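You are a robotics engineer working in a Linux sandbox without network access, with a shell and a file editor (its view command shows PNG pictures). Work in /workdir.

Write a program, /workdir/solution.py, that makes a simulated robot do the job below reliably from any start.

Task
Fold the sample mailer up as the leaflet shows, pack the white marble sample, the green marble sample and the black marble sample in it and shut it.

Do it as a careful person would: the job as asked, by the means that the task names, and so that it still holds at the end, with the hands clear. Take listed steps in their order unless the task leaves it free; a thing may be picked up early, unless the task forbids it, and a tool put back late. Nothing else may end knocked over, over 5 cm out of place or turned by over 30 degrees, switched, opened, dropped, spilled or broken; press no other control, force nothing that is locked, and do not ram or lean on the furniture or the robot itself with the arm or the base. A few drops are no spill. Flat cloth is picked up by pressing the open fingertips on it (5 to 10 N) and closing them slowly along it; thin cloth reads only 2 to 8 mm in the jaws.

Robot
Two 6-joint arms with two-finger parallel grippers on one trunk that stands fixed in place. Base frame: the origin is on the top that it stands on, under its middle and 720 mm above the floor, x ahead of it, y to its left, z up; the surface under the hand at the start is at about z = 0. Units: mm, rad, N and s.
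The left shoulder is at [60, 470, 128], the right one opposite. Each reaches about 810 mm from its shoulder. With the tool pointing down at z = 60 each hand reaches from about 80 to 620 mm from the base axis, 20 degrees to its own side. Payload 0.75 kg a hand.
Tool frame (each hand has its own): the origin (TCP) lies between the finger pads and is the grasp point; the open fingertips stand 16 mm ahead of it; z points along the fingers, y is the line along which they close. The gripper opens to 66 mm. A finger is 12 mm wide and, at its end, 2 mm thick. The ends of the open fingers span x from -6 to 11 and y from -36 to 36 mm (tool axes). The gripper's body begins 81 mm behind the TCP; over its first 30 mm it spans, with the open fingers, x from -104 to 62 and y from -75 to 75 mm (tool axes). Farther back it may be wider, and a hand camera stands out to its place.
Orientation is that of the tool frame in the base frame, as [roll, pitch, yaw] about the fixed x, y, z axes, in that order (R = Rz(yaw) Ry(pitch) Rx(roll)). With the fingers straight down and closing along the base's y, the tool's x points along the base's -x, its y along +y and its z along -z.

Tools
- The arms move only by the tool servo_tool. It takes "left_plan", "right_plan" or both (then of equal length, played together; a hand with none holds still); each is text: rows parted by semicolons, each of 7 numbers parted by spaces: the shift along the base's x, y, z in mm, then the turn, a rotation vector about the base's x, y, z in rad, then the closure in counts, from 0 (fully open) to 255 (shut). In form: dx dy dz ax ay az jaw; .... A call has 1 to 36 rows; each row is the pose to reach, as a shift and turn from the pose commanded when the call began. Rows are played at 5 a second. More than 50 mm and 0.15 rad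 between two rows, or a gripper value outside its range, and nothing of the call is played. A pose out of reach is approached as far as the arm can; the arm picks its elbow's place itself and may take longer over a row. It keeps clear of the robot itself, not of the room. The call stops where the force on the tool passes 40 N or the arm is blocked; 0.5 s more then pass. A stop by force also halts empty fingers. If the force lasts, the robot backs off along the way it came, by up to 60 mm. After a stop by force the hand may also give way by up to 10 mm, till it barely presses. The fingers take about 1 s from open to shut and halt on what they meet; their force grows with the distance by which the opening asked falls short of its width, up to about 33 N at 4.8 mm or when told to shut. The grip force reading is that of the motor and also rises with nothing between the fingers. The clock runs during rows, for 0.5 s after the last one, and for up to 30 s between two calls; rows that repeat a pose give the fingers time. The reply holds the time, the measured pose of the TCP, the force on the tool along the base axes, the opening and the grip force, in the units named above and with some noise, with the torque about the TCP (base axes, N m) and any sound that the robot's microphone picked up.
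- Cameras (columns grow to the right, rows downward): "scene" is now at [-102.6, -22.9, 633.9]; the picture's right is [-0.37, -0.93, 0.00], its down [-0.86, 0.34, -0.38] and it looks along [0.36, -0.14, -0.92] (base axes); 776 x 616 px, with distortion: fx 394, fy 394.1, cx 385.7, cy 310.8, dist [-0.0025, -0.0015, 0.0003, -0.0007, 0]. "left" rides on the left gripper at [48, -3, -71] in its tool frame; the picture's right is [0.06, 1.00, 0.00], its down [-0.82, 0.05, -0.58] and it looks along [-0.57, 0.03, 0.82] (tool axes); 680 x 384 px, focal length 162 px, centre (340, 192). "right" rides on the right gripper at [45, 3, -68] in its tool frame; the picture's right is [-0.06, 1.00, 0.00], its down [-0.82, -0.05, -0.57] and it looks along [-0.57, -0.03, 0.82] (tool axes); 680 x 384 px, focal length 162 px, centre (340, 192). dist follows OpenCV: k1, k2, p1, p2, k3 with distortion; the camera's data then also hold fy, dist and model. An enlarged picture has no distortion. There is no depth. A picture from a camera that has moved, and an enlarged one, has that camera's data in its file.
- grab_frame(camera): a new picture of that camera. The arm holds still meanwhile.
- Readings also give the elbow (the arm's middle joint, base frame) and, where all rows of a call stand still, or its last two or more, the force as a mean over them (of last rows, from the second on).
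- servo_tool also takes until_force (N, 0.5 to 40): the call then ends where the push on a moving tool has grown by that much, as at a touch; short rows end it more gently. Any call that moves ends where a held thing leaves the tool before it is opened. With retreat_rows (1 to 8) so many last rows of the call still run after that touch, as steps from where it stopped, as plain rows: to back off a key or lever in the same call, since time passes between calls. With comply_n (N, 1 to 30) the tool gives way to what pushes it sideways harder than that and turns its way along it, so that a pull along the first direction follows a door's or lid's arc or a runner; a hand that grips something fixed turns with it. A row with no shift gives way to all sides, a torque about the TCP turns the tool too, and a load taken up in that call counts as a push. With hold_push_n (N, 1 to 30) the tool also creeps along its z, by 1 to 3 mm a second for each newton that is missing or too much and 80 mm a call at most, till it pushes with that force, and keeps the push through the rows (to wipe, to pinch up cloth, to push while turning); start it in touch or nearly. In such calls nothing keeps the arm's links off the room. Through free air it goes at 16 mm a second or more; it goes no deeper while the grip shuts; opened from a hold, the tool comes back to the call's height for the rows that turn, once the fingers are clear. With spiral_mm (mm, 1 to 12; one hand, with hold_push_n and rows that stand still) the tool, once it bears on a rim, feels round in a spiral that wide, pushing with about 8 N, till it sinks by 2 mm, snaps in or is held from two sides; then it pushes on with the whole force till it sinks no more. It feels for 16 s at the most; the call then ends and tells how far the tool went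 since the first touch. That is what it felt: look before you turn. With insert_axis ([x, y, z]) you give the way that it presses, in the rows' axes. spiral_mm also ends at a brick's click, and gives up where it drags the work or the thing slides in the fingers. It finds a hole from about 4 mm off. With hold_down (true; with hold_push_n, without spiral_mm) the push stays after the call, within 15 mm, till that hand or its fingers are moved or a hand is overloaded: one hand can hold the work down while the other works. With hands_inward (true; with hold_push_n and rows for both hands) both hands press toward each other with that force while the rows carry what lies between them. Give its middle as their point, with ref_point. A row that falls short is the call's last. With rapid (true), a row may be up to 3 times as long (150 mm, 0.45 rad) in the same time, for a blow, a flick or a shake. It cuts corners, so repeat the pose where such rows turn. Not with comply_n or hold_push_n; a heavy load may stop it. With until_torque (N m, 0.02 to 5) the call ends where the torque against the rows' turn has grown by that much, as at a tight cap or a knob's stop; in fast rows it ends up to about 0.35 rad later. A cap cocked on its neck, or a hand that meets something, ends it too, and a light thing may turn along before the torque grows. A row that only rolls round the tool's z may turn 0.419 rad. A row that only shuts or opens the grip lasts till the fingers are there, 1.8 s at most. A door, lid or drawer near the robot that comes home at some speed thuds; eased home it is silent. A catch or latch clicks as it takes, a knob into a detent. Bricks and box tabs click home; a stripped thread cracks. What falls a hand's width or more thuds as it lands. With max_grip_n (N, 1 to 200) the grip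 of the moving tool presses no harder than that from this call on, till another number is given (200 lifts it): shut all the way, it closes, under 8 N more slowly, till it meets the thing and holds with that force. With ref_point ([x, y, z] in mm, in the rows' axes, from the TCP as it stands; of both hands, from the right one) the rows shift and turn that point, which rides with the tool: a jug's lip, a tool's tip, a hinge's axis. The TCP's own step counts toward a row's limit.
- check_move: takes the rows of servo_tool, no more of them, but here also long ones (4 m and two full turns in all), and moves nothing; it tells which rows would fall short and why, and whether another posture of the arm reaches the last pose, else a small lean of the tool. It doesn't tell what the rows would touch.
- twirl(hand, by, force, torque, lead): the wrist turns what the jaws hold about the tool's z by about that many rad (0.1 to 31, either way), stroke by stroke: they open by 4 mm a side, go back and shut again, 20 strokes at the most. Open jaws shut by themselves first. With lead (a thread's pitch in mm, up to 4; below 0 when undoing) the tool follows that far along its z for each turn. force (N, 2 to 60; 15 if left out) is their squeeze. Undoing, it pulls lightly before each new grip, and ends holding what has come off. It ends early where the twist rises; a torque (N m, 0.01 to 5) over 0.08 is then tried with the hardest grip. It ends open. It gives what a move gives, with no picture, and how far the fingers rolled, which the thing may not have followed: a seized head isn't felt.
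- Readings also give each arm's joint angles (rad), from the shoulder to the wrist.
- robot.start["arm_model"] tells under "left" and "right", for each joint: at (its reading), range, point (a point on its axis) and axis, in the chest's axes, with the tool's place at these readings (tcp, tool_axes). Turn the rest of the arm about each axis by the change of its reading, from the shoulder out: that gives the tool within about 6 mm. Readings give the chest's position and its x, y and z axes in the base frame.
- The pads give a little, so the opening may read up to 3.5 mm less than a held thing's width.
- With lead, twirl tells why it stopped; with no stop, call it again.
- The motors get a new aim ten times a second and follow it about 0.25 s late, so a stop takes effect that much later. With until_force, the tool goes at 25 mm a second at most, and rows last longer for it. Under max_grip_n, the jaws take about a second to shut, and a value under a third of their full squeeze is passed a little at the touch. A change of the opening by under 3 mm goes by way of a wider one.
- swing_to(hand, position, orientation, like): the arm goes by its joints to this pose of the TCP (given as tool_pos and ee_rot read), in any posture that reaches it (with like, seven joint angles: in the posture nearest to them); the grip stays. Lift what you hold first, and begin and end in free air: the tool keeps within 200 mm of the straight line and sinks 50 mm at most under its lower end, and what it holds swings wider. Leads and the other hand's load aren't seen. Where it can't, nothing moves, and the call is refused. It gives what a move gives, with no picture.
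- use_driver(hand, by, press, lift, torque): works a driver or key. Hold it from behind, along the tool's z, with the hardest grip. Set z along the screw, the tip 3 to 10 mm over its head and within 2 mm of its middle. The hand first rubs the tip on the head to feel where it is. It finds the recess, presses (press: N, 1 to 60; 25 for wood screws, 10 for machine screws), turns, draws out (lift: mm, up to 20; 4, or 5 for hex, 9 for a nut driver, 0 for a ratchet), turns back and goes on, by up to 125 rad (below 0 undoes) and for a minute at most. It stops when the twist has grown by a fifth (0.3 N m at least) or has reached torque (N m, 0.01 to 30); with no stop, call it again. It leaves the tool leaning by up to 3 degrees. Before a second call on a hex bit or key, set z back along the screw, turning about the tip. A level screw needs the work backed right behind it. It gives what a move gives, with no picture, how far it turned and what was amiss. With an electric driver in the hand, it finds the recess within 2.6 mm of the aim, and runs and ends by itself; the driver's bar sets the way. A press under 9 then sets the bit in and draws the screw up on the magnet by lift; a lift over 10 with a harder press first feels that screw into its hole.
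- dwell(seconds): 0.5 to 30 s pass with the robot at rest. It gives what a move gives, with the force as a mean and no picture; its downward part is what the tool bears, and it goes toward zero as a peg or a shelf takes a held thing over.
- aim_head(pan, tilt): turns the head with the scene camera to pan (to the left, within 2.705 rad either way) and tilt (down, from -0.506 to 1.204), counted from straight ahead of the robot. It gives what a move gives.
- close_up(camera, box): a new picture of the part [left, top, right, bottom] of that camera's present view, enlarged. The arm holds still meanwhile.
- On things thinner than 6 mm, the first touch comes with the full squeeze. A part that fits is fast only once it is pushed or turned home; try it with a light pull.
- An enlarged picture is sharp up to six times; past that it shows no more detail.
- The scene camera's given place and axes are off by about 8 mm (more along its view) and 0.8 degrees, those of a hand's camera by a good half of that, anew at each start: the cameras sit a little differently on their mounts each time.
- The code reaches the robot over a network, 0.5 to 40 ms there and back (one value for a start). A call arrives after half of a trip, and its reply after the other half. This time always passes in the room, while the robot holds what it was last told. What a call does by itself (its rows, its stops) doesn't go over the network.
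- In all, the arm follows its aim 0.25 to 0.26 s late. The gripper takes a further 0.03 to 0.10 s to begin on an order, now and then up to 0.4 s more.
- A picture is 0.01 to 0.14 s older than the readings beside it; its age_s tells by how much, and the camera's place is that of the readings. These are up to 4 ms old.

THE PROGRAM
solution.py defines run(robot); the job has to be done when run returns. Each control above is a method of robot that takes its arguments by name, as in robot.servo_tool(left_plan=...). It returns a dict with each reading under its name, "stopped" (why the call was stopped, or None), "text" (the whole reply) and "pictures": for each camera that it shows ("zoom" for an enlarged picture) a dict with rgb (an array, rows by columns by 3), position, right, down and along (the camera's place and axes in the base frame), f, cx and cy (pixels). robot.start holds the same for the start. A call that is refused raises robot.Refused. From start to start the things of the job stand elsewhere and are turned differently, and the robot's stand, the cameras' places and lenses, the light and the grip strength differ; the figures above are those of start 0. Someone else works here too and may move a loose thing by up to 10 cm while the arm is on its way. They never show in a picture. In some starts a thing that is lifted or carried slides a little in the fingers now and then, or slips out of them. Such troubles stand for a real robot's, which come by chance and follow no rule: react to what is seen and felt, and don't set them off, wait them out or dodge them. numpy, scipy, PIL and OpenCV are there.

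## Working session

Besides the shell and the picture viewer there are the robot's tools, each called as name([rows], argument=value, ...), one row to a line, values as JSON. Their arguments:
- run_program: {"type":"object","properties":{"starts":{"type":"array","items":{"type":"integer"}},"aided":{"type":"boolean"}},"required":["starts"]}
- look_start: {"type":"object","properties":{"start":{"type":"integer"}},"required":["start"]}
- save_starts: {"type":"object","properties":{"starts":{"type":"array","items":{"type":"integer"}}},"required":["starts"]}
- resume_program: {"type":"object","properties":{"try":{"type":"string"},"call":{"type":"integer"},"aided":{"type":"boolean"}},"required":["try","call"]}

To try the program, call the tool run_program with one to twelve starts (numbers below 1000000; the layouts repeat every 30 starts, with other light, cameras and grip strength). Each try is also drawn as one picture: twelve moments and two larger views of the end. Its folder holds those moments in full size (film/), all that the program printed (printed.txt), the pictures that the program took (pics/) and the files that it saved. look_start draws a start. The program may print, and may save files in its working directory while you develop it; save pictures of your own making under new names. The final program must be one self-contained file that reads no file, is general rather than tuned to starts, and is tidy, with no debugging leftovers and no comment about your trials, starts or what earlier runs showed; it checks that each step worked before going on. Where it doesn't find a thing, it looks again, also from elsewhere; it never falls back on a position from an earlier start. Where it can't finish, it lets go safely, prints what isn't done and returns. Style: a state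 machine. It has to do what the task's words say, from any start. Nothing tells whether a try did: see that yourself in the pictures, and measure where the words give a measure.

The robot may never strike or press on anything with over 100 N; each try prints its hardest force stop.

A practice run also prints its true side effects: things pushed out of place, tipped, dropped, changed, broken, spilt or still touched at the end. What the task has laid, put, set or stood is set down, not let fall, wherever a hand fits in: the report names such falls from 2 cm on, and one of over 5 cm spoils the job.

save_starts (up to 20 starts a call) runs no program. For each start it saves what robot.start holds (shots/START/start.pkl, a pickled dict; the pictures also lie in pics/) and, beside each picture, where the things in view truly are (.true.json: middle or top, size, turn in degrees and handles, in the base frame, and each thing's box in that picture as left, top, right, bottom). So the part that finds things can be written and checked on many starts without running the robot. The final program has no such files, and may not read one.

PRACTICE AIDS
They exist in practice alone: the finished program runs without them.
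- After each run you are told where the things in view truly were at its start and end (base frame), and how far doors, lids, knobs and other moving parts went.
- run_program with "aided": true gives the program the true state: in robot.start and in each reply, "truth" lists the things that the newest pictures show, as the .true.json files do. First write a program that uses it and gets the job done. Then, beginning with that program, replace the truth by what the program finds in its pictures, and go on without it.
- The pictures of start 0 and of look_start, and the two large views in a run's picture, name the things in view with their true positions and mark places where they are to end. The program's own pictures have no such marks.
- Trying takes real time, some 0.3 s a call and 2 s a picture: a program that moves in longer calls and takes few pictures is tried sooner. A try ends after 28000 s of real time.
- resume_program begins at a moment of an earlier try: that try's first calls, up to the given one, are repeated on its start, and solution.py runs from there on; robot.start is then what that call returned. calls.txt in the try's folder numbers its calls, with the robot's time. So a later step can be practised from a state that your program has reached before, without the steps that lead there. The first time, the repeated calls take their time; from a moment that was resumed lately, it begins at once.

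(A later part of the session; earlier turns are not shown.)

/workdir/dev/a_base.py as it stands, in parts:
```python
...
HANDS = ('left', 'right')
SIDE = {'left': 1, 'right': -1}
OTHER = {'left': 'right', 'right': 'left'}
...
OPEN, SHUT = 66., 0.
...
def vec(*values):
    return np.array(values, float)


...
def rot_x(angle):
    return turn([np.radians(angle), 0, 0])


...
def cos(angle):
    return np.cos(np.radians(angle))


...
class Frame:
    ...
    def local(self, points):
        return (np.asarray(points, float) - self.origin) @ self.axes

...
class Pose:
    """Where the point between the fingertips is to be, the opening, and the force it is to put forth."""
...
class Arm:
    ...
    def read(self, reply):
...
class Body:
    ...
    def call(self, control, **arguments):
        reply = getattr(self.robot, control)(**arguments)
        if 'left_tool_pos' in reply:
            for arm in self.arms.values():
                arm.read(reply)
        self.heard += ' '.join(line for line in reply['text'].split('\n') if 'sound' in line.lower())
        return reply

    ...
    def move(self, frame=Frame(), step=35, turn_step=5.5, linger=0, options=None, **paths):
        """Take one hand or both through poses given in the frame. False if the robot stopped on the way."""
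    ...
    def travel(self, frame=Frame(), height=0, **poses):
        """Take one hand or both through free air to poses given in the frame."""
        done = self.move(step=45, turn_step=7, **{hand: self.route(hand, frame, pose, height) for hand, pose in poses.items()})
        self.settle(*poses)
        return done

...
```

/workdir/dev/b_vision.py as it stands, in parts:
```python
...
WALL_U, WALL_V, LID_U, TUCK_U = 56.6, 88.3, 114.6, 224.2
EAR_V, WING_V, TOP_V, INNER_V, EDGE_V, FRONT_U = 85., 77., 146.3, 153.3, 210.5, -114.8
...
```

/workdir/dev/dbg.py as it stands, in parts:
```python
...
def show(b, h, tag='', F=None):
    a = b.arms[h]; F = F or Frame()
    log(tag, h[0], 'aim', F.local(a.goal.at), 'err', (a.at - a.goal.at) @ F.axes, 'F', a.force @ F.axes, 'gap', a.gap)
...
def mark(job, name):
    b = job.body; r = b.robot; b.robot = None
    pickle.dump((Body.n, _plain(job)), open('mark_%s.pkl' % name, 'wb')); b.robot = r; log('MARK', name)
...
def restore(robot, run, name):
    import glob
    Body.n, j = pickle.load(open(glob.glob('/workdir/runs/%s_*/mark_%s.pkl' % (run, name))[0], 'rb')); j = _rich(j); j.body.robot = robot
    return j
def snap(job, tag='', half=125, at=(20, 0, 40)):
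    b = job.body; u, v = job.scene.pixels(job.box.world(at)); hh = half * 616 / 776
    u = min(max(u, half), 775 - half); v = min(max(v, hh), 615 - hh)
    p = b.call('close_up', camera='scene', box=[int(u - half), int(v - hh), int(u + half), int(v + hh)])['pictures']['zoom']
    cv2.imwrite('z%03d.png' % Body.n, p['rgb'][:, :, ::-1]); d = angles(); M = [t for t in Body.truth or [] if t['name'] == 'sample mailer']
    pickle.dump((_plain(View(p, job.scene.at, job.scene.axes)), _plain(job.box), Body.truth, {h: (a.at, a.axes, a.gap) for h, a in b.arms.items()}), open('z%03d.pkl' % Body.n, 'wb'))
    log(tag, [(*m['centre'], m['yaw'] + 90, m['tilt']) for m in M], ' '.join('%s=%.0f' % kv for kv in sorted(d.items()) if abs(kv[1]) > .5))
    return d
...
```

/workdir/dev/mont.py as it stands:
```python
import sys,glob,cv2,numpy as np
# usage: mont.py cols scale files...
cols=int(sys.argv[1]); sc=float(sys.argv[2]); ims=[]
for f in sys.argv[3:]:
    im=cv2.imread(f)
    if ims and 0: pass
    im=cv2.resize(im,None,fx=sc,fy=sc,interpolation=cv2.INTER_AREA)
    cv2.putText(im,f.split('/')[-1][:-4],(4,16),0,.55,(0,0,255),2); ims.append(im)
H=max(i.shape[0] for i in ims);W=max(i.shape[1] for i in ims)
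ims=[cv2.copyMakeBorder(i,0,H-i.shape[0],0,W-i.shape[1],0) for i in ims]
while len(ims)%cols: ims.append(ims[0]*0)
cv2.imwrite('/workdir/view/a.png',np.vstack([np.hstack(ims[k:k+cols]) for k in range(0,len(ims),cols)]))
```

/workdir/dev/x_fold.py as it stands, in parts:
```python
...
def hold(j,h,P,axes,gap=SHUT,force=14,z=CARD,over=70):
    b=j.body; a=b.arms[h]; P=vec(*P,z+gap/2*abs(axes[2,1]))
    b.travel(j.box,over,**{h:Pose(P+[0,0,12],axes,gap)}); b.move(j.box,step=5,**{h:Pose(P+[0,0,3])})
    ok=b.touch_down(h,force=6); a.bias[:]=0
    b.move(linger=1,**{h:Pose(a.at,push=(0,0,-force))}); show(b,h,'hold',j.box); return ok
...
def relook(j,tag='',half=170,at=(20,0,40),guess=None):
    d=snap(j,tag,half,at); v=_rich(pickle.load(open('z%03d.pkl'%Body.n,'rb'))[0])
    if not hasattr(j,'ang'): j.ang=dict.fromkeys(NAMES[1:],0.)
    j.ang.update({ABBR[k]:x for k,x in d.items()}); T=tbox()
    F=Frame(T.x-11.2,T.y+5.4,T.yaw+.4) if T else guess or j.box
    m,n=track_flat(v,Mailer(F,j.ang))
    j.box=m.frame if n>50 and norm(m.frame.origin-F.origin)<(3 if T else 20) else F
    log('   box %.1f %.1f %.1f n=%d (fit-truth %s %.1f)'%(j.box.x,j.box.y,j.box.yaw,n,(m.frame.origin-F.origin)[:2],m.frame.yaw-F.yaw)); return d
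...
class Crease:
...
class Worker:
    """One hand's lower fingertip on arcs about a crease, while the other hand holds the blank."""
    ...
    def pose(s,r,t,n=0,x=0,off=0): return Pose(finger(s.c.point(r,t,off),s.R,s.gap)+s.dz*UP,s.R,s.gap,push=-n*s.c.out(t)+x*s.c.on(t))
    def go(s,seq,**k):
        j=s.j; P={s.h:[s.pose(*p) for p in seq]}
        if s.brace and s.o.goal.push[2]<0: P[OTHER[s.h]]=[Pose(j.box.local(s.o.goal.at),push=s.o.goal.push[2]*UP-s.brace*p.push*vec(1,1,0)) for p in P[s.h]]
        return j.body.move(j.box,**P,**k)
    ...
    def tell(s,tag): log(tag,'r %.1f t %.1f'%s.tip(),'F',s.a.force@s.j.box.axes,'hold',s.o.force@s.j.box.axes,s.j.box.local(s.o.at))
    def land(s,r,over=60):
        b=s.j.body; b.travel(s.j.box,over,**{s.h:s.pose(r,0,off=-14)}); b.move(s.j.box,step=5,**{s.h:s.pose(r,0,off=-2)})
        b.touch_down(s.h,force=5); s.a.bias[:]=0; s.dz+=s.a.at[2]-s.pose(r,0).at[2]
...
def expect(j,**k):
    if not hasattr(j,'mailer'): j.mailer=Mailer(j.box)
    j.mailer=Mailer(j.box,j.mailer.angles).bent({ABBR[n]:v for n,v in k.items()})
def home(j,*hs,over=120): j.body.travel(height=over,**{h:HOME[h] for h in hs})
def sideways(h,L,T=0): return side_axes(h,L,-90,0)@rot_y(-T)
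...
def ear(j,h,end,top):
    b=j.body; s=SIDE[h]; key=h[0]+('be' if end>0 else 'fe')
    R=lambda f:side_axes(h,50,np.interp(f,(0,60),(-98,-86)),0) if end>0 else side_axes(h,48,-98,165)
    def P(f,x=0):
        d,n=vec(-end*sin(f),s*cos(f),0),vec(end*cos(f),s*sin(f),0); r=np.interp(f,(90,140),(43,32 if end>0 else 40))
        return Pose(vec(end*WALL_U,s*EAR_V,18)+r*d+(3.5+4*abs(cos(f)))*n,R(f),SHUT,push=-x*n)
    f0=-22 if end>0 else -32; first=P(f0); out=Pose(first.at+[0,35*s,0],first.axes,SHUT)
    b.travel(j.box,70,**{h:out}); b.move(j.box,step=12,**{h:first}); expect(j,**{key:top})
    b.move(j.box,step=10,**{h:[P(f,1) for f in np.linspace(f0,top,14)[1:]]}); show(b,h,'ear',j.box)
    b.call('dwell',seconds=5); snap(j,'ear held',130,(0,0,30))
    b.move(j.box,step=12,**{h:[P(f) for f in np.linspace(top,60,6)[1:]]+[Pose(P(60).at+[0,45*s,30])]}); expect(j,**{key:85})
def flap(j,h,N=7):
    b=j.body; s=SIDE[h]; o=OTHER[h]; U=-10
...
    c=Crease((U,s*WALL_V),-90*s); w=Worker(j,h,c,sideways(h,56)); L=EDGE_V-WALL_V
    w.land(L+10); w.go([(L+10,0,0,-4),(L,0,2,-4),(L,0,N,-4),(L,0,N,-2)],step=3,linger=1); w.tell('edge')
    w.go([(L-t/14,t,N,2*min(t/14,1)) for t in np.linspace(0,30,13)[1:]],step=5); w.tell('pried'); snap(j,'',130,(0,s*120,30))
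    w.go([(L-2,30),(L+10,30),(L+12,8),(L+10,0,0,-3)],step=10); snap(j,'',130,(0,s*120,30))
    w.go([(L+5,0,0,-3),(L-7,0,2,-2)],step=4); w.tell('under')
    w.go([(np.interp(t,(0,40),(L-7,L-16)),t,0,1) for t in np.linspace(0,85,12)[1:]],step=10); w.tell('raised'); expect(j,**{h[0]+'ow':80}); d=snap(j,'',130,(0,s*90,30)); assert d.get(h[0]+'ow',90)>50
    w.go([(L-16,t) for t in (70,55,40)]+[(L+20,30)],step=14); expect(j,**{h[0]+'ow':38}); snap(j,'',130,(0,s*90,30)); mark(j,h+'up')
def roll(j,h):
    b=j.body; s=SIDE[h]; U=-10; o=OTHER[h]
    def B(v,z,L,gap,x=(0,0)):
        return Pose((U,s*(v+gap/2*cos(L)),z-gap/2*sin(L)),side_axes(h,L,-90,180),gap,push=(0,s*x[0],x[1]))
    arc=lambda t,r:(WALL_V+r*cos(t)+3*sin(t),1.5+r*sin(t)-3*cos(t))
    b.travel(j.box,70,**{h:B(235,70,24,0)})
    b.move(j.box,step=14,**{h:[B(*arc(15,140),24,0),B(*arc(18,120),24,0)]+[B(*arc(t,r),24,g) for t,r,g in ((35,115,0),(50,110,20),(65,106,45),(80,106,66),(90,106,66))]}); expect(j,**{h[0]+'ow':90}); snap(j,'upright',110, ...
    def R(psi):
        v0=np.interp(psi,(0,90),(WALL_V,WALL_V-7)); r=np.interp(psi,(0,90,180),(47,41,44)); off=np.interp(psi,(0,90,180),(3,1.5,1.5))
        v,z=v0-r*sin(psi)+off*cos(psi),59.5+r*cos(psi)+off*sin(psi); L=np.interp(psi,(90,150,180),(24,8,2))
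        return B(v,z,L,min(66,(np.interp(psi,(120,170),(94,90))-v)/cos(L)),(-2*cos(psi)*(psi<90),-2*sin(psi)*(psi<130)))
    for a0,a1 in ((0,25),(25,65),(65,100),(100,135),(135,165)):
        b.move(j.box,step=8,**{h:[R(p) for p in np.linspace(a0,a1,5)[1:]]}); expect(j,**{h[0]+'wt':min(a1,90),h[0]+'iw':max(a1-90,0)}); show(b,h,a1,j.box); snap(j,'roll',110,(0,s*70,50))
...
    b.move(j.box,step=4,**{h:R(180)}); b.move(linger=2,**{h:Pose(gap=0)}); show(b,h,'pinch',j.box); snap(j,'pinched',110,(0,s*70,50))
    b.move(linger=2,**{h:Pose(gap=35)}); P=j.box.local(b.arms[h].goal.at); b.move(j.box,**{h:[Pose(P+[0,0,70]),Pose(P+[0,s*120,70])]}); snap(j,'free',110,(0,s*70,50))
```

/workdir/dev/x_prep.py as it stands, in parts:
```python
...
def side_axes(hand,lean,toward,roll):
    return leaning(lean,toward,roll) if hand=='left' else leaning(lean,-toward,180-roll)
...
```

```bash
cd /workdir; dev/L 110 200 | tail -n +9
```

```text
#317 hold r aim [ -12.8 -136.9 2.5] err [ 0.1 -0. 0.1] F [ 5. 0.7 12.9] gap 0.0
#324 free @215,13,39.0 bw=56 fw=86 l=1 rbe=1 rfe=-16 rwt=1 tf=2
#328 held @213,12,39.0 bw=145 fw=86 l=1 lbe=-18 rbe=-18 rfe=-16 rwt=1
#330 free @213,12,40.0 bw=82 fw=86 l=1 lbe=-5 rbe=-5 rfe=-16 rwt=1
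#336 back @214,12,40.0 l=1 lbe=-5 tf=2
#336 box 201.9 17.7 40.1 n=113 (fit-truth [-0.9 0.3] -0.3)
#336 MARK back
#350 carried @243,-8,5.0 lbe=-5 lfe=-16 rbe=-5 rfe=-16
#350 box 231.0 -1.7 5.5 n=81 (fit-truth [-0.8 0.9] 0.1)
#360 carried @243,-8,2.0 lbe=-5 lfe=-16 rbe=-5 rfe=-16
#360 box 231.1 -2.0 2.9 n=80 (fit-truth [-0.7 0.6] 0.5)
#360 MARK B
#367 hold r aim [ -2. -166. 2.2] err [ 0.1 -0.3 0.2] F [1.9 5. 7.7] gap 0.0
#373 ear l aim [-30.6 53.8 18. ] err [-0.5 -1.2 -0.3] F [1.2 2.1 0.7] gap 0.0
#375 ear held @254,-11,-1.0 bw=76 fw=73 lbe=-5 lfe=166 rbe=-5 rfe=-16
#382 ear l aim [31. 64.7 18. ] err [ 0.4 -1.8 0.3] F [-1.6 2. 0.2] gap 0.0
#384 ear held @254,-11,-1.0 bw=76 lbe=-6 lfe=98 rbe=-5 rfe=-16
#387 ears @251,-10,-1.0 lbe=-6 lfe=79 rbe=-5 rfe=-16
#387 box 239.9 -3.5 -0.1 n=119 (fit-truth [0.1 1.1] 0.5)
#392 hold l aim [ -0.4 163.8 4.4] err [ 0. 0. -0.] F [-1.3 0.1 15.8] gap 0.0
#396 ear r aim [-30.6 -53.8 18. ] err [-3. 1. -0.6] F [-0.3 -1.7 1.1] gap 0.0
#398 ear held @255,-8,1.0 bw=76 fw=76 lbe=-6 lfe=79 liw=1 lwt=-1 rbe=-5 rfe=-21
#403 ear r aim [ 31. -64.7 18. ] err [-0.3 1. 0.1] F [-2.5 -2. 1.6] gap 0.0
#405 ear held @257,-8,1.0 bw=76 lbe=-6 lfe=79 liw=1 lwt=-1 rbe=125 rfe=-21
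#408 ears @257,-9,1.0 lbe=-6 lfe=79 liw=1 lwt=-1 rbe=72 rfe=-21
#408 box 245.3 -2.2 1.5 n=125 (fit-truth [-0.5 1.4] 0.1)
#408 MARK ears
#420 hold r aim [-13.1 -25.9 2.9] err [-0.4 -1.7 0. ] F [ 2.5 7.1 10.7] gap 0.0
#428 !! stopped in row 8 (left hand): the force on the tool passed its limit at 40 N (the readings are from after the stop); the commanded pose is now the measured one
#428 edge r 121.2 t 0.3 F [ 0. -2.2 0.4] hold [-0.1 -0.9 4.1] [-13.8 -28.5 3.1]
#429 pried r 119.3 t 33.5 F [ 0.4 0.8 -2.2] hold [-0.4 -0.3 -0.1] [-13.8 -28.6 3.4]
#430 @256,-11,1.0 bw=76 fw=76 lfe=79 liw=1 lwt=-1 rbe=72 rfe=-21
#432 @256,-11,1.0 bw=76 fw=76 lfe=79 liw=1 lwt=-1 rbe=72 rfe=-21
#433 under r 117.8 t 0.7 F [-1.7 3. 0.1] hold [ 0.9 -0.6 1. ] [-13.8 -28.8 3.3]
#434 raised r 110.3 t 85.2 F [-1.7 3. -0.6] hold [ 0.5 -0.1 0.8] [-13.6 -28.8 3.4]
#435 @257,-14,1.0 bw=76 fw=76 lbe=-6 lfe=79 rbe=72 rfe=-21
AssertionError
```

```bash
cd /workdir; d=runs/036_start29; python3 dev/mont.py 3 0.62 $d/z360.png $d/z375.png $d/z384.png $d/z398.png $d/z405.png $d/z430.png; sed -n '/^3[67][0-9]\|^42[0-9]/p' $d/calls.txt | cut -c1-150 | head -30
```

```text
360 588.1 s close_up
361 590.7 s servo_tool
362 591.5 s servo_tool
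363 592.2 s servo_tool
364 593.2 s servo_tool
365 594.2 s servo_tool
366 595.0 s servo_tool
367 595.9 s servo_tool
368 602.2 s servo_tool
369 603.0 s servo_tool
370 603.7 s servo_tool
371 604.5 s servo_tool
372 605.6 s servo_tool
373 610.6 s servo_tool
374 616.1 s dwell
375 616.2 s close_up
376 619.2 s servo_tool
377 625.3 s servo_tool
378 626.0 s servo_tool
379 626.8 s servo_tool
420 710.9 s servo_tool
421 714.5 s servo_tool
422 715.2 s servo_tool
423 716.0 s servo_tool
424 716.7 s servo_tool
425 717.9 s servo_tool
426 718.6 s servo_tool
427 719.4 s servo_tool
428 721.5 s servo_tool
429 726.9 s servo_tool
```

View /workdir/view/a.png

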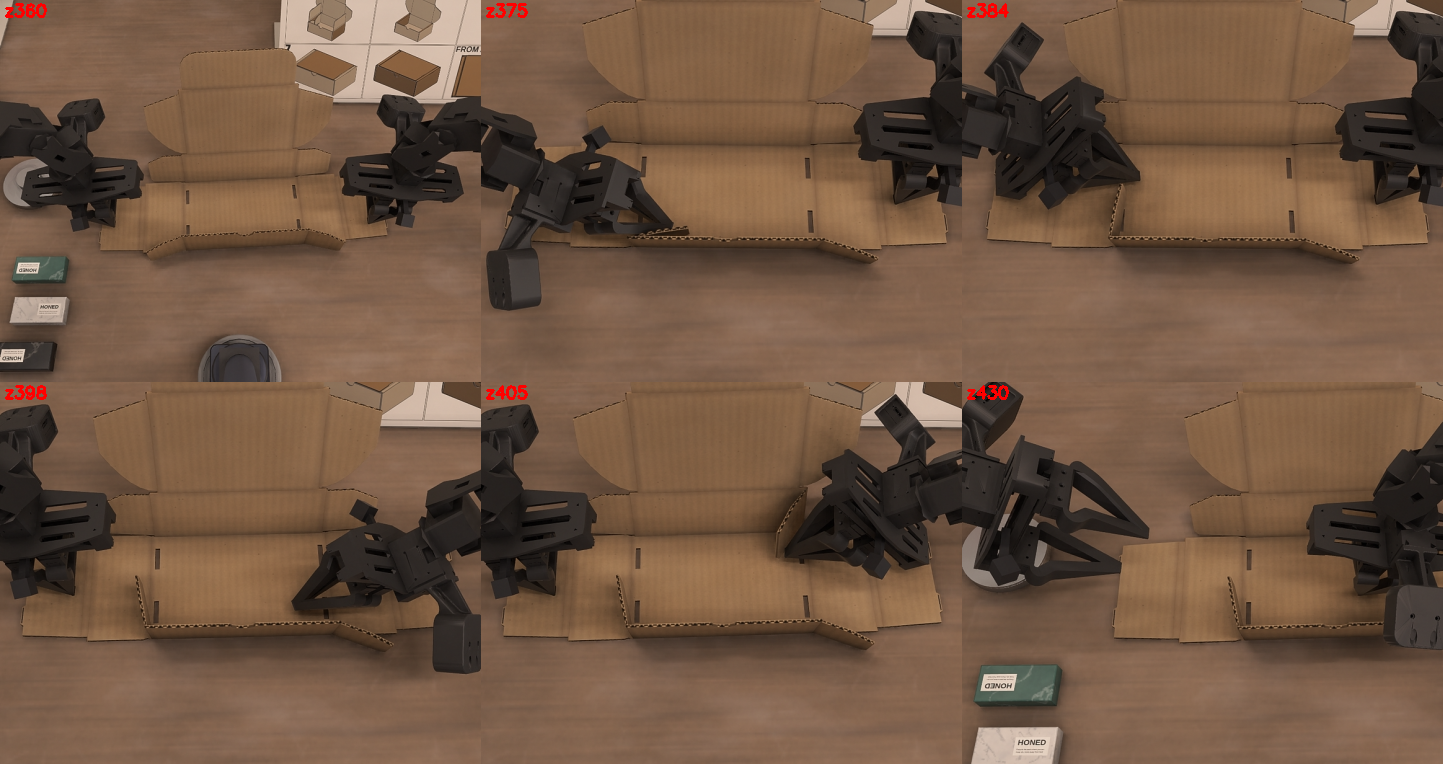

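```bash
cd /workdir; d=runs/036_start29; ls $d | grep -v '^z' | head -20; python3 - <<'EOF'
import pickle,numpy as np
np.set_printoptions(precision=1,suppress=True,linewidth=200)
f=open('/workdir/runs/036_start29/loads.pkl','rb'); L=[]
while True:
    try: L.append(pickle.load(f))
    except EOFError: break
for r in L:
    if (418<=r['n']<=429) or 365<=r['n']<=373: print(r['n'],r['h'][0],int(r['moved']),'q',r['q'].round(2).tolist(),'dq',(r['q']-r['qc'])*1e3,'push',r['push'],'F',r['F'],'err',r['err'])
EOF
```

```text
calls.txt
film
film.png
loads.pkl
log.txt
mark_B.pkl
mark_back.pkl
mark_ears.pkl
pics
printed.txt
solution.py
365 l 0 q [1.02, 0.04, 2.23, 0.13, 0.71, 0.92] dq [ 4.1 18.6 21.9  1.  -7.2 -1.7] push [0. 0. 0.] F [ 0.5 -0.9 -1.7] err [-0.2  1.2 -1. ]
365 r 1 q [0.9, 0.12, 2.19, 0.27, 0.7, 0.69] dq [-1.4 -1.   6.9  6.8 -4.1 -3.4] push [ 0.  0. -6.] F [-0.3  0.4  3.8] err [-1.9 -1.1 -3.2]
366 l 0 q [1.02, 0.03, 2.23, 0.13, 0.71, 0.92] dq [ 4.1 18.3 21.7  0.9 -6.9 -1.6] push [0. 0. 0.] F [ 0.7 -0.9 -1.5] err [-0.2  1.2 -0.9]
366 r 1 q [0.9, 0.12, 2.19, 0.28, 0.69, 0.68] dq [  5.5 -12.6  -6.1   0.1   7.7   6.4] push [ 0.  0. -6.] F [-1.7 -3.  17.4] err [-1.9 -1.1  0.6]
367 l 0 q [1.02, 0.04, 2.23, 0.13, 0.71, 0.92] dq [ 4.  18.5 21.1  0.9 -6.4 -1.7] push [0. 0. 0.] F [ 0.4 -0.3 -0.4] err [-0.1  1.1 -0.8]
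367 r 1 q [0.9, 0.12, 2.2, 0.28, 0.69, 0.68] dq [  1.9   1.3 -14.2  14.7  -2.  -11.8] push [  0.   0. -10.] F [1.6 5.1 7.7] err [ 0.1 -0.3  0.2]
368 l 1 q [1.04, -0.11, 2.66, 1.85, 0.44, 2.12] dq [ -0.9  -0.5  16.1  38.3  -6.4 -33.3] push [0. 0. 0.] F [1.3 0.7 0.9] err [-1.   2.1 -1.6]
368 r 0 q [0.9, 0.12, 2.2, 0.28, 0.68, 0.68] dq [  2.2   0.2 -12.3  13.   -4.4 -10.7] push [  0.   0. -10.] F [2.6 3.6 7.8] err [ 0.2 -0.5  0.2]
369 l 1 q [1.03, 0.0, 2.68, 2.07, 0.5, 1.85] dq [  0.1  -1.2  15.7  15.1   4.8 -27. ] push [0. 0. 0.] F [ 0.7 -0.2  1.5] err [-1.2  2.8 -0.6]
369 r 0 q [0.9, 0.12, 2.2, 0.28, 0.68, 0.68] dq [  2.3  -0.2 -11.8  13.1  -4.6 -10.7] push [  0.   0. -10.] F [1.6 4.7 7.4] err [ 0.1 -0.6  0.2]
370 l 1 q [1.03, 0.01, 2.68, 2.08, 0.5, 1.85] dq [ -6.5   5.6  28.   35.5   6.7 -41.6] push [0. 0. 0.] F [-0.4  2.4  0.9] err [-0.6  3.3 -2.9]
370 r 0 q [0.9, 0.12, 2.2, 0.28, 0.68, 0.68] dq [  2.3  -0.2 -11.8  13.1  -4.6 -10.7] push [  0.   0. -10.] F [1.4 5.1 8.2] err [ 0.1 -0.6  0.2]
371 l 1 q [1.03, 0.01, 2.66, 2.05, 0.49, 1.88] dq [-4.7 18.1 12.4  6.1  1.9 -8.3] push [0. 0. 0.] F [ 0.5  0.9 -3.1] err [ 0.2 -0.5 -0.5]
371 r 0 q [0.9, 0.12, 2.2, 0.28, 0.68, 0.68] dq [  2.1  -0.4 -11.5  13.1  -4.6 -11. ] push [  0.   0. -10.] F [2.9 4.4 8.2] err [ 0.1 -0.7  0.2]
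372 l 1 q [1.11, 0.08, 2.55, 2.08, 0.44, 1.92] dq [-4.7  4.5 12.7 -3.5  1.4 -7.3] push [0. 0. 0.] F [-1.1  1.7  1. ] err [ 0.2 -0.5 -0.3]
372 r 0 q [0.9, 0.12, 2.2, 0.28, 0.68, 0.68] dq [  1.7  -0.8 -10.9  13.3  -4.7 -11.5] push [  0.   0. -10.] F [1.9 4.5 8.1] err [ 0.1 -0.9  0.2]
373 l 1 q [1.03, 0.26, 2.26, 1.77, 0.44, 2.19] dq [ -5.8   5.6  13.8   6.   -5.1 -16.4] push [-0.8 -0.5  0. ] F [1.1 2.2 0.7] err [-0.4 -1.3 -0.3]
373 r 0 q [0.89, 0.12, 2.2, 0.27, 0.69, 0.68] dq [ -0.2  -2.  -10.9   7.9  -1.   -7. ] push [  0.   0. -10.] F [2.2 2.6 9. ] err [ 0.6 -2.2  0.3]
418 l 0 q [0.92, 0.09, 2.21, 0.19, 0.67, 0.77] dq [ 3.8 22.   1.5 -6.8  4.7  6.9] push [0. 0. 0.] F [ 0.6 -1.2 -1.8] err [ 0.2  0.3 -0.3]
418 r 1 q [1.09, 0.4, 1.77, 0.25, 0.75, -2.2] dq [-4.2 -8.5  5.7 -2.   0.4  9.4] push [ 0.  0. -6.] F [-1.  -2.6  9.3] err [-0.  -0.9 -1. ]
419 l 0 q [0.92, 0.09, 2.21, 0.19, 0.67, 0.77] dq [ 3.8 22.   1.5 -6.8  4.7  6.9] push [0. 0. 0.] F [ 1.2 -1.4 -0.9] err [ 0.2  0.3 -0.3]
419 r 1 q [1.09, 0.4, 1.77, 0.25, 0.75, -2.21] dq [ -4.3 -12.1   3.7  -2.8   6.    9.7] push [ 0.  0. -6.] F [-2.8 -5.2 12.3] err [-0.  -0.9  1. ]
420 l 0 q [0.92, 0.09, 2.21, 0.19, 0.67, 0.77] dq [ 3.2 21.5  1.8 -6.7  5.   6.2] push [0. 0. 0.] F [ 1.2 -1.5 -1.1] err [ 0.3  0.5 -0.2]
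420 r 1 q [1.09, 0.39, 1.78, 0.25, 0.74, -2.21] dq [ -3.4  -3.8 -15.1   0.6  -7.7   7.1] push [  0.   0. -12.] F [ 2.3  7.2 10.7] err [-0.4 -1.7  0. ]
421 l 1 q [0.52, -0.0, 2.66, 1.71, 0.78, -0.97] dq [ -0.   -4.9  -0.9 -15.4  -6.8  20.6] push [0. 0. 0.] F [ 0.8 -0.2  1.3] err [-1.  -1.1  1.6]
421 r 0 q [1.09, 0.39, 1.78, 0.24, 0.74, -2.21] dq [ -3.2  -4.1 -15.   -1.3  -6.    8.7] push [  0.   0. -12.] F [ 2.   6.4 11.1] err [-0.5 -2.2  0. ]
422 l 1 q [0.51, 0.01, 2.66, 1.72, 0.79, -0.97] dq [  6.    3.5  -0.  -12.4  -2.4  14.3] push [0. 0. 0.] F [-0.7 -0.6  1.5] err [-1.5 -0.8 -0.2]
422 r 0 q [1.09, 0.39, 1.78, 0.24, 0.74, -2.21] dq [ -3.3  -4.4 -14.6  -1.2  -6.1   8.5] push [  0.   0. -12.] F [3.  6.2 9.9] err [-0.5 -2.3  0. ]
423 l 1 q [0.51, 0.0, 2.66, 1.72, 0.77, -0.98] dq [  5.5  14.7  -1.5 -11.7  -7.7  17.7] push [0. 0. 0.] F [ 2.4 -0.8 -2. ] err [ 1.6  0.6 -0.9]
423 r 0 q [1.09, 0.39, 1.78, 0.24, 0.74, -2.21] dq [ -3.1  -4.5 -14.4  -1.3  -6.2   8.7] push [  0.   0. -12.] F [ 2.3  6.3 11.1] err [-0.6 -2.3  0. ]
424 l 1 q [0.51, -0.0, 2.66, 1.73, 0.78, -0.99] dq [ 6.9 12.4 -2.6 -8.  -7.4 11.6] push [0. 0. 0.] F [ 1.3 -0.5 -0.4] err [ 0.5 -1.2  1.8]
424 r 0 q [1.09, 0.39, 1.78, 0.24, 0.74, -2.21] dq [ -3.3  -5.  -13.5  -1.1  -6.5   8.3] push [  0.   0. -12.] F [ 1.9  5.5 10.4] err [-0.6 -2.5  0. ]
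425 l 1 q [0.51, 0.06, 2.67, 1.79, 0.79, -1.08] dq [  4.8   0.6   3.1   8.3 -10.1  -3.6] push [0. 0. 0.] F [-0.8  1.   4.3] err [ 1.6 -0.2  0.1]
425 r 0 q [1.09, 0.39, 1.78, 0.24, 0.74, -2.21] dq [ -3.4  -5.2 -13.1  -1.1  -6.6   8.1] push [  0.   0. -12.] F [ 2.2  6.3 10.7] err [-0.6 -2.6  0. ]
426 l 1 q [0.51, 0.06, 2.67, 1.8, 0.79, -1.07] dq [ 3.2 -7.2 -5.6 22.  -1.9 -3.8] push [ 0.  0. -5.] F [ 2.7 -1.   7.6] err [ 1.9 -0.1  0.5]
426 r 0 q [1.09, 0.39, 1.78, 0.24, 0.74, -2.21] dq [ -3.4  -5.2 -13.1  -1.1  -6.6   8.1] push [  0.   0. -12.] F [ 2.9  5.7 10.4] err [-0.6 -2.6  0. ]
427 l 1 q [0.51, 0.06, 2.66, 1.79, 0.79, -1.07] dq [ 2.4 -9.3 -7.5 13.2 -1.9 10.2] push [ 0.  0. -5.] F [ 1.  -1.4  8.9] err [ 1.8 -0.1  1. ]
427 r 0 q [1.09, 0.39, 1.78, 0.24, 0.74, -2.21] dq [ -3.6  -5.5 -12.7  -1.   -6.8   7.9] push [  0.   0. -12.] F [ 1.9  5.8 11.5] err [-0.6 -2.7  0. ]
```

```bash
cd /workdir; python3 - <<'EOF'
s=open('dev/x_fold.py').read()
s=s.replace("f0=-22 if end>0 else -32; first=P(f0); out=Pose(first.at+[0,35*s,0],first.axes,SHUT)","f0=-20 if end>0 else -30; first=P(f0); first.at[0]+=end*17; out=Pose(first.at+[0,35*s,0],first.axes,SHUT)")
s=s.replace("for f in np.linspace(f0,top,14)[1:]]","for f in np.linspace(f0,top,14)]")
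s=s.replace('''    b.travel(j.box,85,**{o:Pose((U-3,-s*190,85),side_axes(o,16,-90,180),SHUT)}); hold(j,o,(U-3,-s*25),side_axes(o,16,-90,180),force=12,over=85)
''','')
s+='''def hold_base(j,o):
    R=side_axes(o,16,-90,180); j.body.travel(j.box,85,**{o:Pose((-13,SIDE[o]*190,85),R,SHUT)}); hold(j,o,(-13,SIDE[o]*25),R,force=14,over=85)
def leave_base(j,o):
    s=SIDE[o]; P=j.box.local(j.body.arms[o].goal.at); j.body.move(j.box,**{o:[Pose(P),Pose(P+[0,0,15]),Pose(P+[0,s*25,45]),Pose(P+[0,s*55,75]),Pose(P+[0,s*190,80])]})
'''
s=s.replace("if a1==65: P=j.box.local(b.arms[o].goal.at); b.move(j.box,**{o:[Pose(P),Pose(P+[0,-s*25,30]),Pose(P+[0,-s*55,70]),Pose(P+[0,-s*190,80])]})","if a1==65: leave_base(j,o)")
s=s.replace("w.land(L+10); w.go([(L+10,0,0,-4),(L,0,2,-4),(L,0,N,-4),(L,0,N,-2)],step=3,linger=1); w.tell('edge')","w.land(L+10)\n    for p in [(L+10,0,0,-4),(L+6,0,0,-4),(L+3,0,0,-4),(L,0,0,-3),(L,0,2,-3),(L,0,N,-2)]: w.go([p],step=3); w.tell('edge')")
open('dev/x_fold.py','w').write(s)
EOF
cat > dev/e18.py <<'EOF'
def run(robot):
    j=restore(robot,'036','ears'); b=j.body; expect(j,fw=76,bw=76,lfe=79,rbe=72)
    hold_base(j,'right'); ear(j,'left',1,140); leave_base(j,'right'); relook(j,'ears',200,(20,0,40))
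    hold_base(j,'left'); ear(j,'right',-1,142); leave_base(j,'left'); relook(j,'ears',200,(20,0,40))
    mark(j,'ears')
    for h in ('right','left'):
        hold_base(j,OTHER[h]); flap(j,h); roll(j,h); home(j,*HANDS); relook(j,'side',200); mark(j,h+'side')
EOF
dev/mk.sh a_base.py b_vision.py c_model.py dbg.py x_prep.py x_fold.py e18.py; dev/D
```

```text
   l [31. 65. 18.] q456 [ 1.8  0.4 -0.7] body:left wing 3 
   l [ 22. 156.  48.] q456 [ 1.6  0.6 -0.7] body:left wing 7
   r [ -10. -235.   70.] q456 [ 0.5  0.8 -2.9] j6 lim 0.17
   r [ -10. -121.   94.] q456 [ 0.4  0.8 -2.5] j6 lim 0.10 
   r [-10. -70.  68.] q456 [ 0.4  0.7 -2.4] hand 21    
   l [-13. 215.  86.] q456 [ 0.2  0.8 -2.4] hand 21
   l [-10.  70.  68.] q456 [ 0.3  0.7 -2.3] hand 21    
   r [ -13. -215.   86.] q456 [ 0.3  0.9 -2.6] hand 21  
```

resume_program(try="036_start29", call=408, aided=true)

```text
start 29: the program crashed; ended at 822 s after 72 calls; force stops 1, the hardest at 40 N; side effects: mailer is still touched; picture: runs/037_start29/film.png
truly, at the start (base frame, mm): sample mailer middle [56.0, -273.0, 2.0], turned -98.0 degrees; marble sample middle [264.0, -22.0, 8.0], turned -92.0 degrees; sample mailer inside top [60.0, -274.0, 3.0], turned -98.0 degrees; marble sample middle [400.0, -10.0, 8.0], turned -176.0 degrees; marble sample middle [221.0, 112.0, 8.0], turned -149.0 degrees; tumbler barrel middle [415.0, 425.0, 50.0], turned -90.0 degrees; thumb nut middle [395.0, 315.0, 8.0], turned 90.0 degrees; barrel lid middle [295.0, 315.0, 13.0], turned -90.0 degrees; tumbler frame middle [365.0, 663.0, 48.0], turned -90.0 degrees; leaflet middle [628.0, 640.0, 133.0], turned -90.0 degrees; sample mailer tuck flap middle [303.0, -308.0, 2.0], turned to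 -0.0 degrees (shut 90.0, open 0.0); leaflet middle [510.0, -277.0, 133.0], turned -85.0 degrees; sample mailer right lid wing middle [211.0, -394.0, 2.0], turned to 0.0 degrees (shut 90.0, open 0.0); sample mailer lid middle [223.0, -297.0, 2.0], turned to -0.0 degrees (shut 90.0, open 0.0); sample mailer right back ear middle [124.0, -394.0, 2.0], turned to 0.0 degrees (shut 90.0, open 0.0); sample mailer back wall middle [140.0, -285.0, 2.0], turned to -0.0 degrees (shut 90.0, open 0.0)
truly, at the end (base frame, mm): sample mailer middle [258.0, -9.0, 2.0], turned -89.0 degrees; marble sample middle [93.0, 268.0, 8.0], turned -91.0 degrees; sample mailer inside top [262.0, -9.0, 3.0], turned -89.0 degrees; marble sample middle [152.0, 277.0, 8.0], turned 90.0 degrees; marble sample middle [33.0, 275.0, 8.0], turned 90.0 degrees; sample mailer front wall middle [197.0, -10.0, 30.0], turned to 81.8 degrees (shut 90.0, open 0.0); sample mailer left front ear middle [220.0, 80.0, 32.0], turned to 78.8 degrees (shut 90.0, open 0.0); sample mailer back wall middle [323.0, -8.0, 29.0], turned to 72.0 degrees (shut 90.0, open 0.0); sample mailer left back ear middle [298.0, 82.0, 35.0], turned to 76.9 degrees (shut 90.0, open 0.0); sample mailer left outer wall middle [255.0, 108.0, 2.0], turned to 0.1 degrees (shut 90.0, open 0.0); sample mailer right lid wing middle [351.0, -105.0, 110.0], turned to 0.3 degrees (shut 90.0, open 0.0); sample mailer right front ear middle [223.0, -99.0, 32.0], turned to 81.0 degrees (shut 90.0, open 0.0); sample mailer right back ear middle [302.0, -101.0, 35.0], turned to 72.2 degrees (shut 90.0, open 0.0); sample mailer left wall top middle [255.0, 141.0, 2.0], turned to -0.6 degrees (shut 90.0, open 0.0); sample mailer lid middle [349.0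, -7.0, 109.0], turned to -0.1 degrees (shut 90.0, open 0.0); sample mailer right outer wall middle [260.0, -126.0, 2.0], turned to 0.3 degrees (shut 90.0, open 0.0)
truly, parts that move: sample mailer tuck flap turns from 90 (shut) to 0 (open) degrees: -0 at the start, -10.8 to 30.5 on the way, 1.8 at the end; sample mailer right lid wing turns from 90 (shut) to 0 (open) degrees: 0 at the start, 0 to 0.3 on the way, 0.3 at the end; sample mailer lid turns from 90 (shut) to 0 (open) degrees: -0 at the start, -0.1 to 10.2 on the way, -0.1 at the end; sample mailer right back ear turns from 90 (shut) to 0 (open) degrees: 0 at the start, -18.4 to 125.3 on the way, 72.2 at the end; sample mailer back wall turns from 90 (shut) to 0 (open) degrees: -0 at the start, -0 to 144.6 on the way, 72 at the end; sample mailer left lid wing turns from 90 (shut) to 0 (open) degrees: 0.2 at the start, 0.2 to 0.2 on the way, 0.2 at the end; sample mailer left back ear turns from 90 (shut) to 0 (open) degrees: 0.2 at the start, -18.4 to 133 on the way, 76.9 at the end; sample mailer left inner wall turns from 90 (shut) to 0 (open) degrees: 0 at the start, 0 to 0.9 on the way, 0.5 at the end
Traceback (most recent call last):
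  File "solution.py", line 931, in run
    hold_base(j,OTHER[h]); flap(j,h); roll(j,h); home(j,*HANDS); relook(j,'side',200); mark(j,h+'side')
                           ~~~~^^^^^
  File "solution.py", line 903, in flap
    w.go([(np.interp(t,(0,40),(L-7,L-16)),t,0,1) for t in np.linspace(0,85,12)[1:]],step=10); w.tell('raised'); expect(j,**{h[0]+'ow':80}); d=snap(j,'',130,(0,s*90,30)); assert d.get(h[0]+'ow',90)>50
                                                                                                                                                                                 ^^^^^^^^^^^^^^^^^^^^^^
AssertionError
```

```bash
cd /workdir; dev/L 110 200
```

```text
/workdir/runs/037_start29
#419 hold r aim [-13.4 -26.2 2.8] err [0.2 0. 0. ] F [ 2.8 7.1 12.5] gap 0.0
#425 ear l aim [31. 64.7 18. ] err [-1.3 -2.2 -0.1] F [-2.8 2.2 1. ] gap 0.3
#427 ear held @257,-8,1.0 bw=73 fw=76 lbe=133 lfe=79 liw=1 lwt=-1 rbe=72 rfe=-21
#430 ears @257,-8,1.0 lbe=77 lfe=79 liw=1 lwt=-1 rbe=72 rfe=-21
#430 box 246.1 -1.3 1.4 n=139 (fit-truth [0.3 1.3] 0.0)
#440 hold l aim [-13.6 24.2 4.1] err [-0. -0.1 -0.1] F [-0.2 2.1 22.4] gap 0.3
#447 ear r aim [-26.7 -57.6 18. ] err [-1.2 1. -0.3] F [-1.2 -2.7 0.5] gap 0.0
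#449 ear held @257,-8,1.0 bw=72 fw=82 lbe=77 lfe=79 lwt=-1 rbe=72 rfe=139
#452 ears @257,-8,1.0 lfe=79 lwt=-1 rbe=72 rfe=81
#452 box 246.2 -1.2 1.4 n=144 (fit-truth [0.4 1.4] 0.0)
#452 MARK ears
#461 hold l aim [-13. 24.4 4.3] err [-0.1 -0.2 -0.1] F [-2.1 1.3 19.2] gap 0.3
#468 edge r 133.3 t 0.2 F [-3.1 -7.6 9.1] hold [-0.4 2.4 20.9] [-13. 24.2 4.2]
#469 edge r 130.9 t 0.1 F [-3.3 -8.8 10.6] hold [-0.4 1.5 23.4] [-13. 24.2 4.2]
#470 edge r 128.3 t 0.1 F [-2.2 -4.5 6.7] hold [-0.8 1.8 23.1] [-13. 24.2 4.2]
#471 edge r 124.9 t 0.3 F [ -2.9 -10.8 11.5] hold [-0.9 2. 19.6] [-13. 24.1 4.2]
#472 edge r 123.2 t 0.4 F [-0.7 -5.5 7.6] hold [-1. 3.5 22.9] [-13. 24.1 4.2]
#473 edge r 122.7 t 0.4 F [ -2.2 -11.5 8. ] hold [-2.6 8.2 23.1] [-13. 24.2 4.1]
#474 pried r 115.5 t 32.2 F [-0.2 0.5 -1.7] hold [-0.1 6.9 22.5] [-13. 24.1 4.2]
#475 @258,-9,1.0 bw=72 fw=82 lbe=77 lfe=79 lwt=-1 rbe=72 rfe=81 riw=-2 rwt=1
#477 @258,-9,1.0 bw=72 fw=82 lbe=77 lfe=79 lwt=-1 rbe=72 rfe=81 riw=-2 rwt=1
#478 !! stopped in row 5 (right hand): the force on the tool passed its limit at 40 N (the readings are from after the stop); the commanded pose is now the measured one
#478 under r 125.9 t 0.3 F [1.3 1.8 2. ] hold [-0.2 1.3 3.6] [-12.9 23.9 4.6]
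#479 raised r 109.1 t 85.1 F [-1.7 -1.8 -0.4] hold [-0.1 -0.2 0.9] [-12.9 23.5 4.8]
#480 @258,-9,1.0 bw=72 fw=82 lbe=77 lfe=79 lwt=-1 rbe=72 rfe=81
AssertionError
```

```bash
cd /workdir; python3 - <<'EOF'
s=open('dev/x_fold.py').read()
a=s.index('def flap('); b=s.index('def roll(')
s=s[:a]+'''def wall_axes(o): return side_axes(o,14,-90,-90)
def wall_at(o): return vec(-WALL_U,SIDE[o]*42,34)
def grip_front(j,o,fw=80):
    b=j.body; P=wall_at(o); R=wall_axes(o); Q=P-[42*cos(fw),0,0]
    b.travel(j.box,90,**{o:Pose(Q-R[:,2]*50,R,40)}); b.move(j.box,step=12,**{o:Pose(Q)}); b.move(j.box,step=3,**{o:[Pose(P,gap=12),Pose(gap=0)]},linger=3); show(b,o,'grip',j.box); expect(j,fw=90)
def press(j,o,f=12):
    b=j.body; b.move(linger=1,**{o:Pose(vec(*b.arms[o].goal.at[:2],b.arms[o].at[2]),push=(0,0,-f))}); show(b,o,'press',j.box)
def ungrip(j,o):
    b=j.body; a=b.arms[o]; b.move(**{o:[Pose(a.goal.at),Pose(gap=36)]},linger=2); b.move(**{o:Pose(a.goal.at-55*a.goal.axes[:,2])})
def flap(j,h,tilt=6):
    b=j.body; s=SIDE[h]; o=OTHER[h]; U=-30
    c=Crease((U,s*WALL_V),-90*s); w=Worker(j,h,c,sideways(h,56),brace=0); L=EDGE_V-WALL_V
    b.travel(j.box,60,**{h:w.pose(L+14,4)})
    P,R=j.box.local(b.arms[o].goal.at),j.box.axes.T@b.arms[o].goal.axes; piv=vec(0,-s*WALL_V,0); T=rot_x(s*tilt)
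    b.move(j.box,turn_step=2,linger=1,**{o:Pose(piv+T@(P-piv),T@R)}); show(b,o,'tilt',j.box); snap(j,'tilted',130,(0,s*120,30))
    w.go([(L-13,4)],step=8); w.tell('under')
    b.move(j.box,turn_step=3,**{o:Pose(P,R)}); press(j,o); snap(j,'down',130,(0,s*120,30))
    w.go([(L-15,t,0,1) for t in np.linspace(4,88,12)[1:]],step=10); w.tell('raised'); expect(j,**{h[0]+'ow':80}); b.call('dwell',seconds=3); d=snap(j,'',130,(0,s*90,30)); assert d.get(h[0]+'ow',90)>50
    w.go([(L-16,t) for t in (70,55,40)]+[(L+20,30)],step=14); expect(j,**{h[0]+'ow':38}); snap(j,'',130,(0,s*90,30)); mark(j,h+'up')
'''+s[b:]
s=s.replace("\n        if a1==65: leave_base(j,o)","")
s=s.replace("b.travel(j.box,70,**{h:B(235,70,24,0)})","b.travel(j.box,70,**{h:B(235,70,20,0)})").replace("B(*arc(15,140),24,0),B(*arc(18,120),24,0)]+[B(*arc(t,r),24,g)","B(*arc(15,140),20,0),B(*arc(18,120),20,0)]+[B(*arc(t,r),22,g)").replace("(90,150,180),(24,8,2)","(90,150,180),(22,8,2)")
open('dev/x_fold.py','w').write(s)
EOF
cat > dev/e18.py <<'EOF'
def run(robot):
    j=restore(robot,'037','ears'); b=j.body; expect(j,fw=82,bw=72,lfe=79,rbe=72,rfe=81,lbe=77)
    for h in ('right','left'):
        grip_front(j,OTHER[h]); flap(j,h); roll(j,h); ungrip(j,OTHER[h]); home(j,*HANDS); relook(j,'side',200); mark(j,h+'side')
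EOF
dev/mk.sh a_base.py b_vision.py c_model.py dbg.py x_prep.py x_fold.py e18.py; dev/D
```

```text
   r [-30. -74. 136.] q456 [ 1.5  0.6 -0.3] hand 21
   r [-10. -70.  69.] q456 [ 0.4  0.8 -2.4] hand 10    
   r [-10. -67.  44.] q456 [ 0.3  0.7 -2.3] hand 2    
   r [-10. -71.  26.] q456 [ 0.2  0.9 -2.2] hand 2    
   r [-10. -79.  17.] q456 [ 0.1  1.  -2.1] hand 2    
   r [-10. -85.  15.] q456 [ 0.1  1.  -2.1] hand 2    
   r [-10. -85.  15.] q456 [ 0.1  1.  -2.1] hand 4    
   r [-10. -85.  15.] q456 [ 0.1  1.  -2.1] hand 4  
   r [ -10. -205.   85.] q456 [ 0.1  1.1 -2.3] hand 2  
   l [-30.  74. 136.] q456 [ 1.5  0.5 -0.2] hand 21
   l [-10.  70.  69.] q456 [ 0.3  0.7 -2.2] hand 10    
   l [-10.  67.  44.] q456 [ 0.2  0.7 -2.2] hand 2    
   l [-10.  71.  26.] q456 [ 0.1  0.8 -2.1] hand 2   
   l [-10.  79.  17.] q456 [ 0.   0.9 -2. ] hand 2    
   l [-10.  85.  15.] q456 [ 0.  1. -2.] hand 2    
   l [-10.  85.  15.] q456 [ 0.  1. -2.] hand 4    
   l [-10.  85.  15.] q456 [ 0.  1. -2.] hand 4  
   l [-10. 205.  85.] q456 [ 0.   1.1 -2.2] hand 2  
```

```bash
cd /workdir; sed -i 's/def wall_axes(o): return side_axes(o,14,-90,-90)/def wall_axes(o): return side_axes(o,16,-90,90)/; s/SIDE\[o\]\*42,34/SIDE[o]*48,34/' dev/x_fold.py; dev/mk.sh a_base.py b_vision.py c_model.py dbg.py x_prep.py x_fold.py e18.py; dev/D
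```

```text
(no output)
```

resume_program(try="037_start29", call=452, aided=true)

```text
start 29: the program ran to its end; ended at 926 s after 90 calls; force stops 0; side effects: none; picture: runs/038_start29/film.png
truly, at the start (base frame, mm): sample mailer middle [56.0, -273.0, 2.0], turned -98.0 degrees; marble sample middle [264.0, -22.0, 8.0], turned -92.0 degrees; sample mailer inside top [60.0, -274.0, 3.0], turned -98.0 degrees; marble sample middle [400.0, -10.0, 8.0], turned -176.0 degrees; marble sample middle [221.0, 112.0, 8.0], turned -149.0 degrees; tumbler barrel middle [415.0, 425.0, 50.0], turned -90.0 degrees; thumb nut middle [395.0, 315.0, 8.0], turned 90.0 degrees; barrel lid middle [295.0, 315.0, 13.0], turned -90.0 degrees; tumbler frame middle [365.0, 663.0, 48.0], turned -90.0 degrees; leaflet middle [628.0, 640.0, 133.0], turned -90.0 degrees; sample mailer tuck flap middle [303.0, -308.0, 2.0], turned to -0.0 degrees (shut 90.0, open 0.0); leaflet middle [510.0, -277.0, 133.0], turned -85.0 degrees; sample mailer right lid wing middle [211.0, -394.0, 2.0], turned to 0.0 degrees (shut 90.0, open 0.0); sample mailer lid middle [223.0, -297.0, 2.0], turned to -0.0 degrees (shut 90.0, open 0.0); sample mailer right back ear middle [124.0, -394.0, 2.0], turned to 0.0 degrees (shut 90.0, open 0.0); sample mailer back wall middle [140.0, -285.0, 2.0], turned to -0.0 degrees (shut 90.0, open 0.0)
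truly, at the end (base frame, mm): sample mailer middle [257.0, -12.0, 2.0], turned -91.0 degrees; marble sample middle [93.0, 268.0, 8.0], turned -91.0 degrees; sample mailer inside top [261.0, -13.0, 3.0], turned -91.0 degrees; marble sample middle [152.0, 277.0, 8.0], turned 90.0 degrees; marble sample middle [33.0, 275.0, 8.0], turned 90.0 degrees; barrel lid middle [295.0, 315.0, 13.0], turned -90.0 degrees; tumbler barrel middle [415.0, 425.0, 50.0], turned -90.0 degrees; thumb nut middle [395.0, 315.0, 8.0], turned 90.0 degrees; bearing block middle [240.0, 585.0, 14.0], turned -93.0 degrees; bearing block middle [240.0, 645.0, 14.0], turned -80.0 degrees; sample mailer left wall top middle [260.0, 113.0, 50.0], turned to 29.8 degrees (shut 90.0, open 0.0); leaflet middle [540.0, -282.0, 133.0], turned -92.0 degrees; sample mailer left inner wall middle [260.0, 90.0, 70.0], turned to 63.3 degrees (shut 90.0, open 0.0); sample mailer left lid wing middle [344.0, 84.0, 112.0], turned to 0.2 degrees (shut 90.0, open 0.0); sample mailer right lid wing middle [339.0, -113.0, 112.0], turned to 0.3 degrees (shut 90.0, open 0.0); sample mailer right wall top middle [254.0, -144.0, 45.0], turned to 27.5 degrees (shut 90.0, open 0.0)
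truly, parts that move: sample mailer tuck flap turns from 90 (shut) to 0 (open) degrees: -0 at the start, -0 to -0 on the way, -0 at the end; sample mailer right lid wing turns from 90 (shut) to 0 (open) degrees: 0 at the start, 0 to 0.3 on the way, 0.3 at the end; sample mailer lid turns from 90 (shut) to 0 (open) degrees: -0 at the start, -0.2 to -0 on the way, -0.2 at the end; sample mailer right back ear turns from 90 (shut) to 0 (open) degrees: 0 at the start, 0 to 98.2 on the way, 72.2 at the end; sample mailer back wall turns from 90 (shut) to 0 (open) degrees: -0 at the start, -0 to 75.9 on the way, 75.9 at the end; sample mailer left inner wall turns from 90 (shut) to 0 (open) degrees: 0.6 at the start, 0.5 to 113.7 on the way, 63.3 at the end; sample mailer left wall top turns from 90 (shut) to 0 (open) degrees: -0.6 at the start, -0.6 to 59.2 on the way, 29.8 at the end; sample mailer right inner wall turns from 90 (shut) to 0 (open) degrees: 0.1 at the start, 0.1 to 112.2 on the way, 62.2 at the end
```

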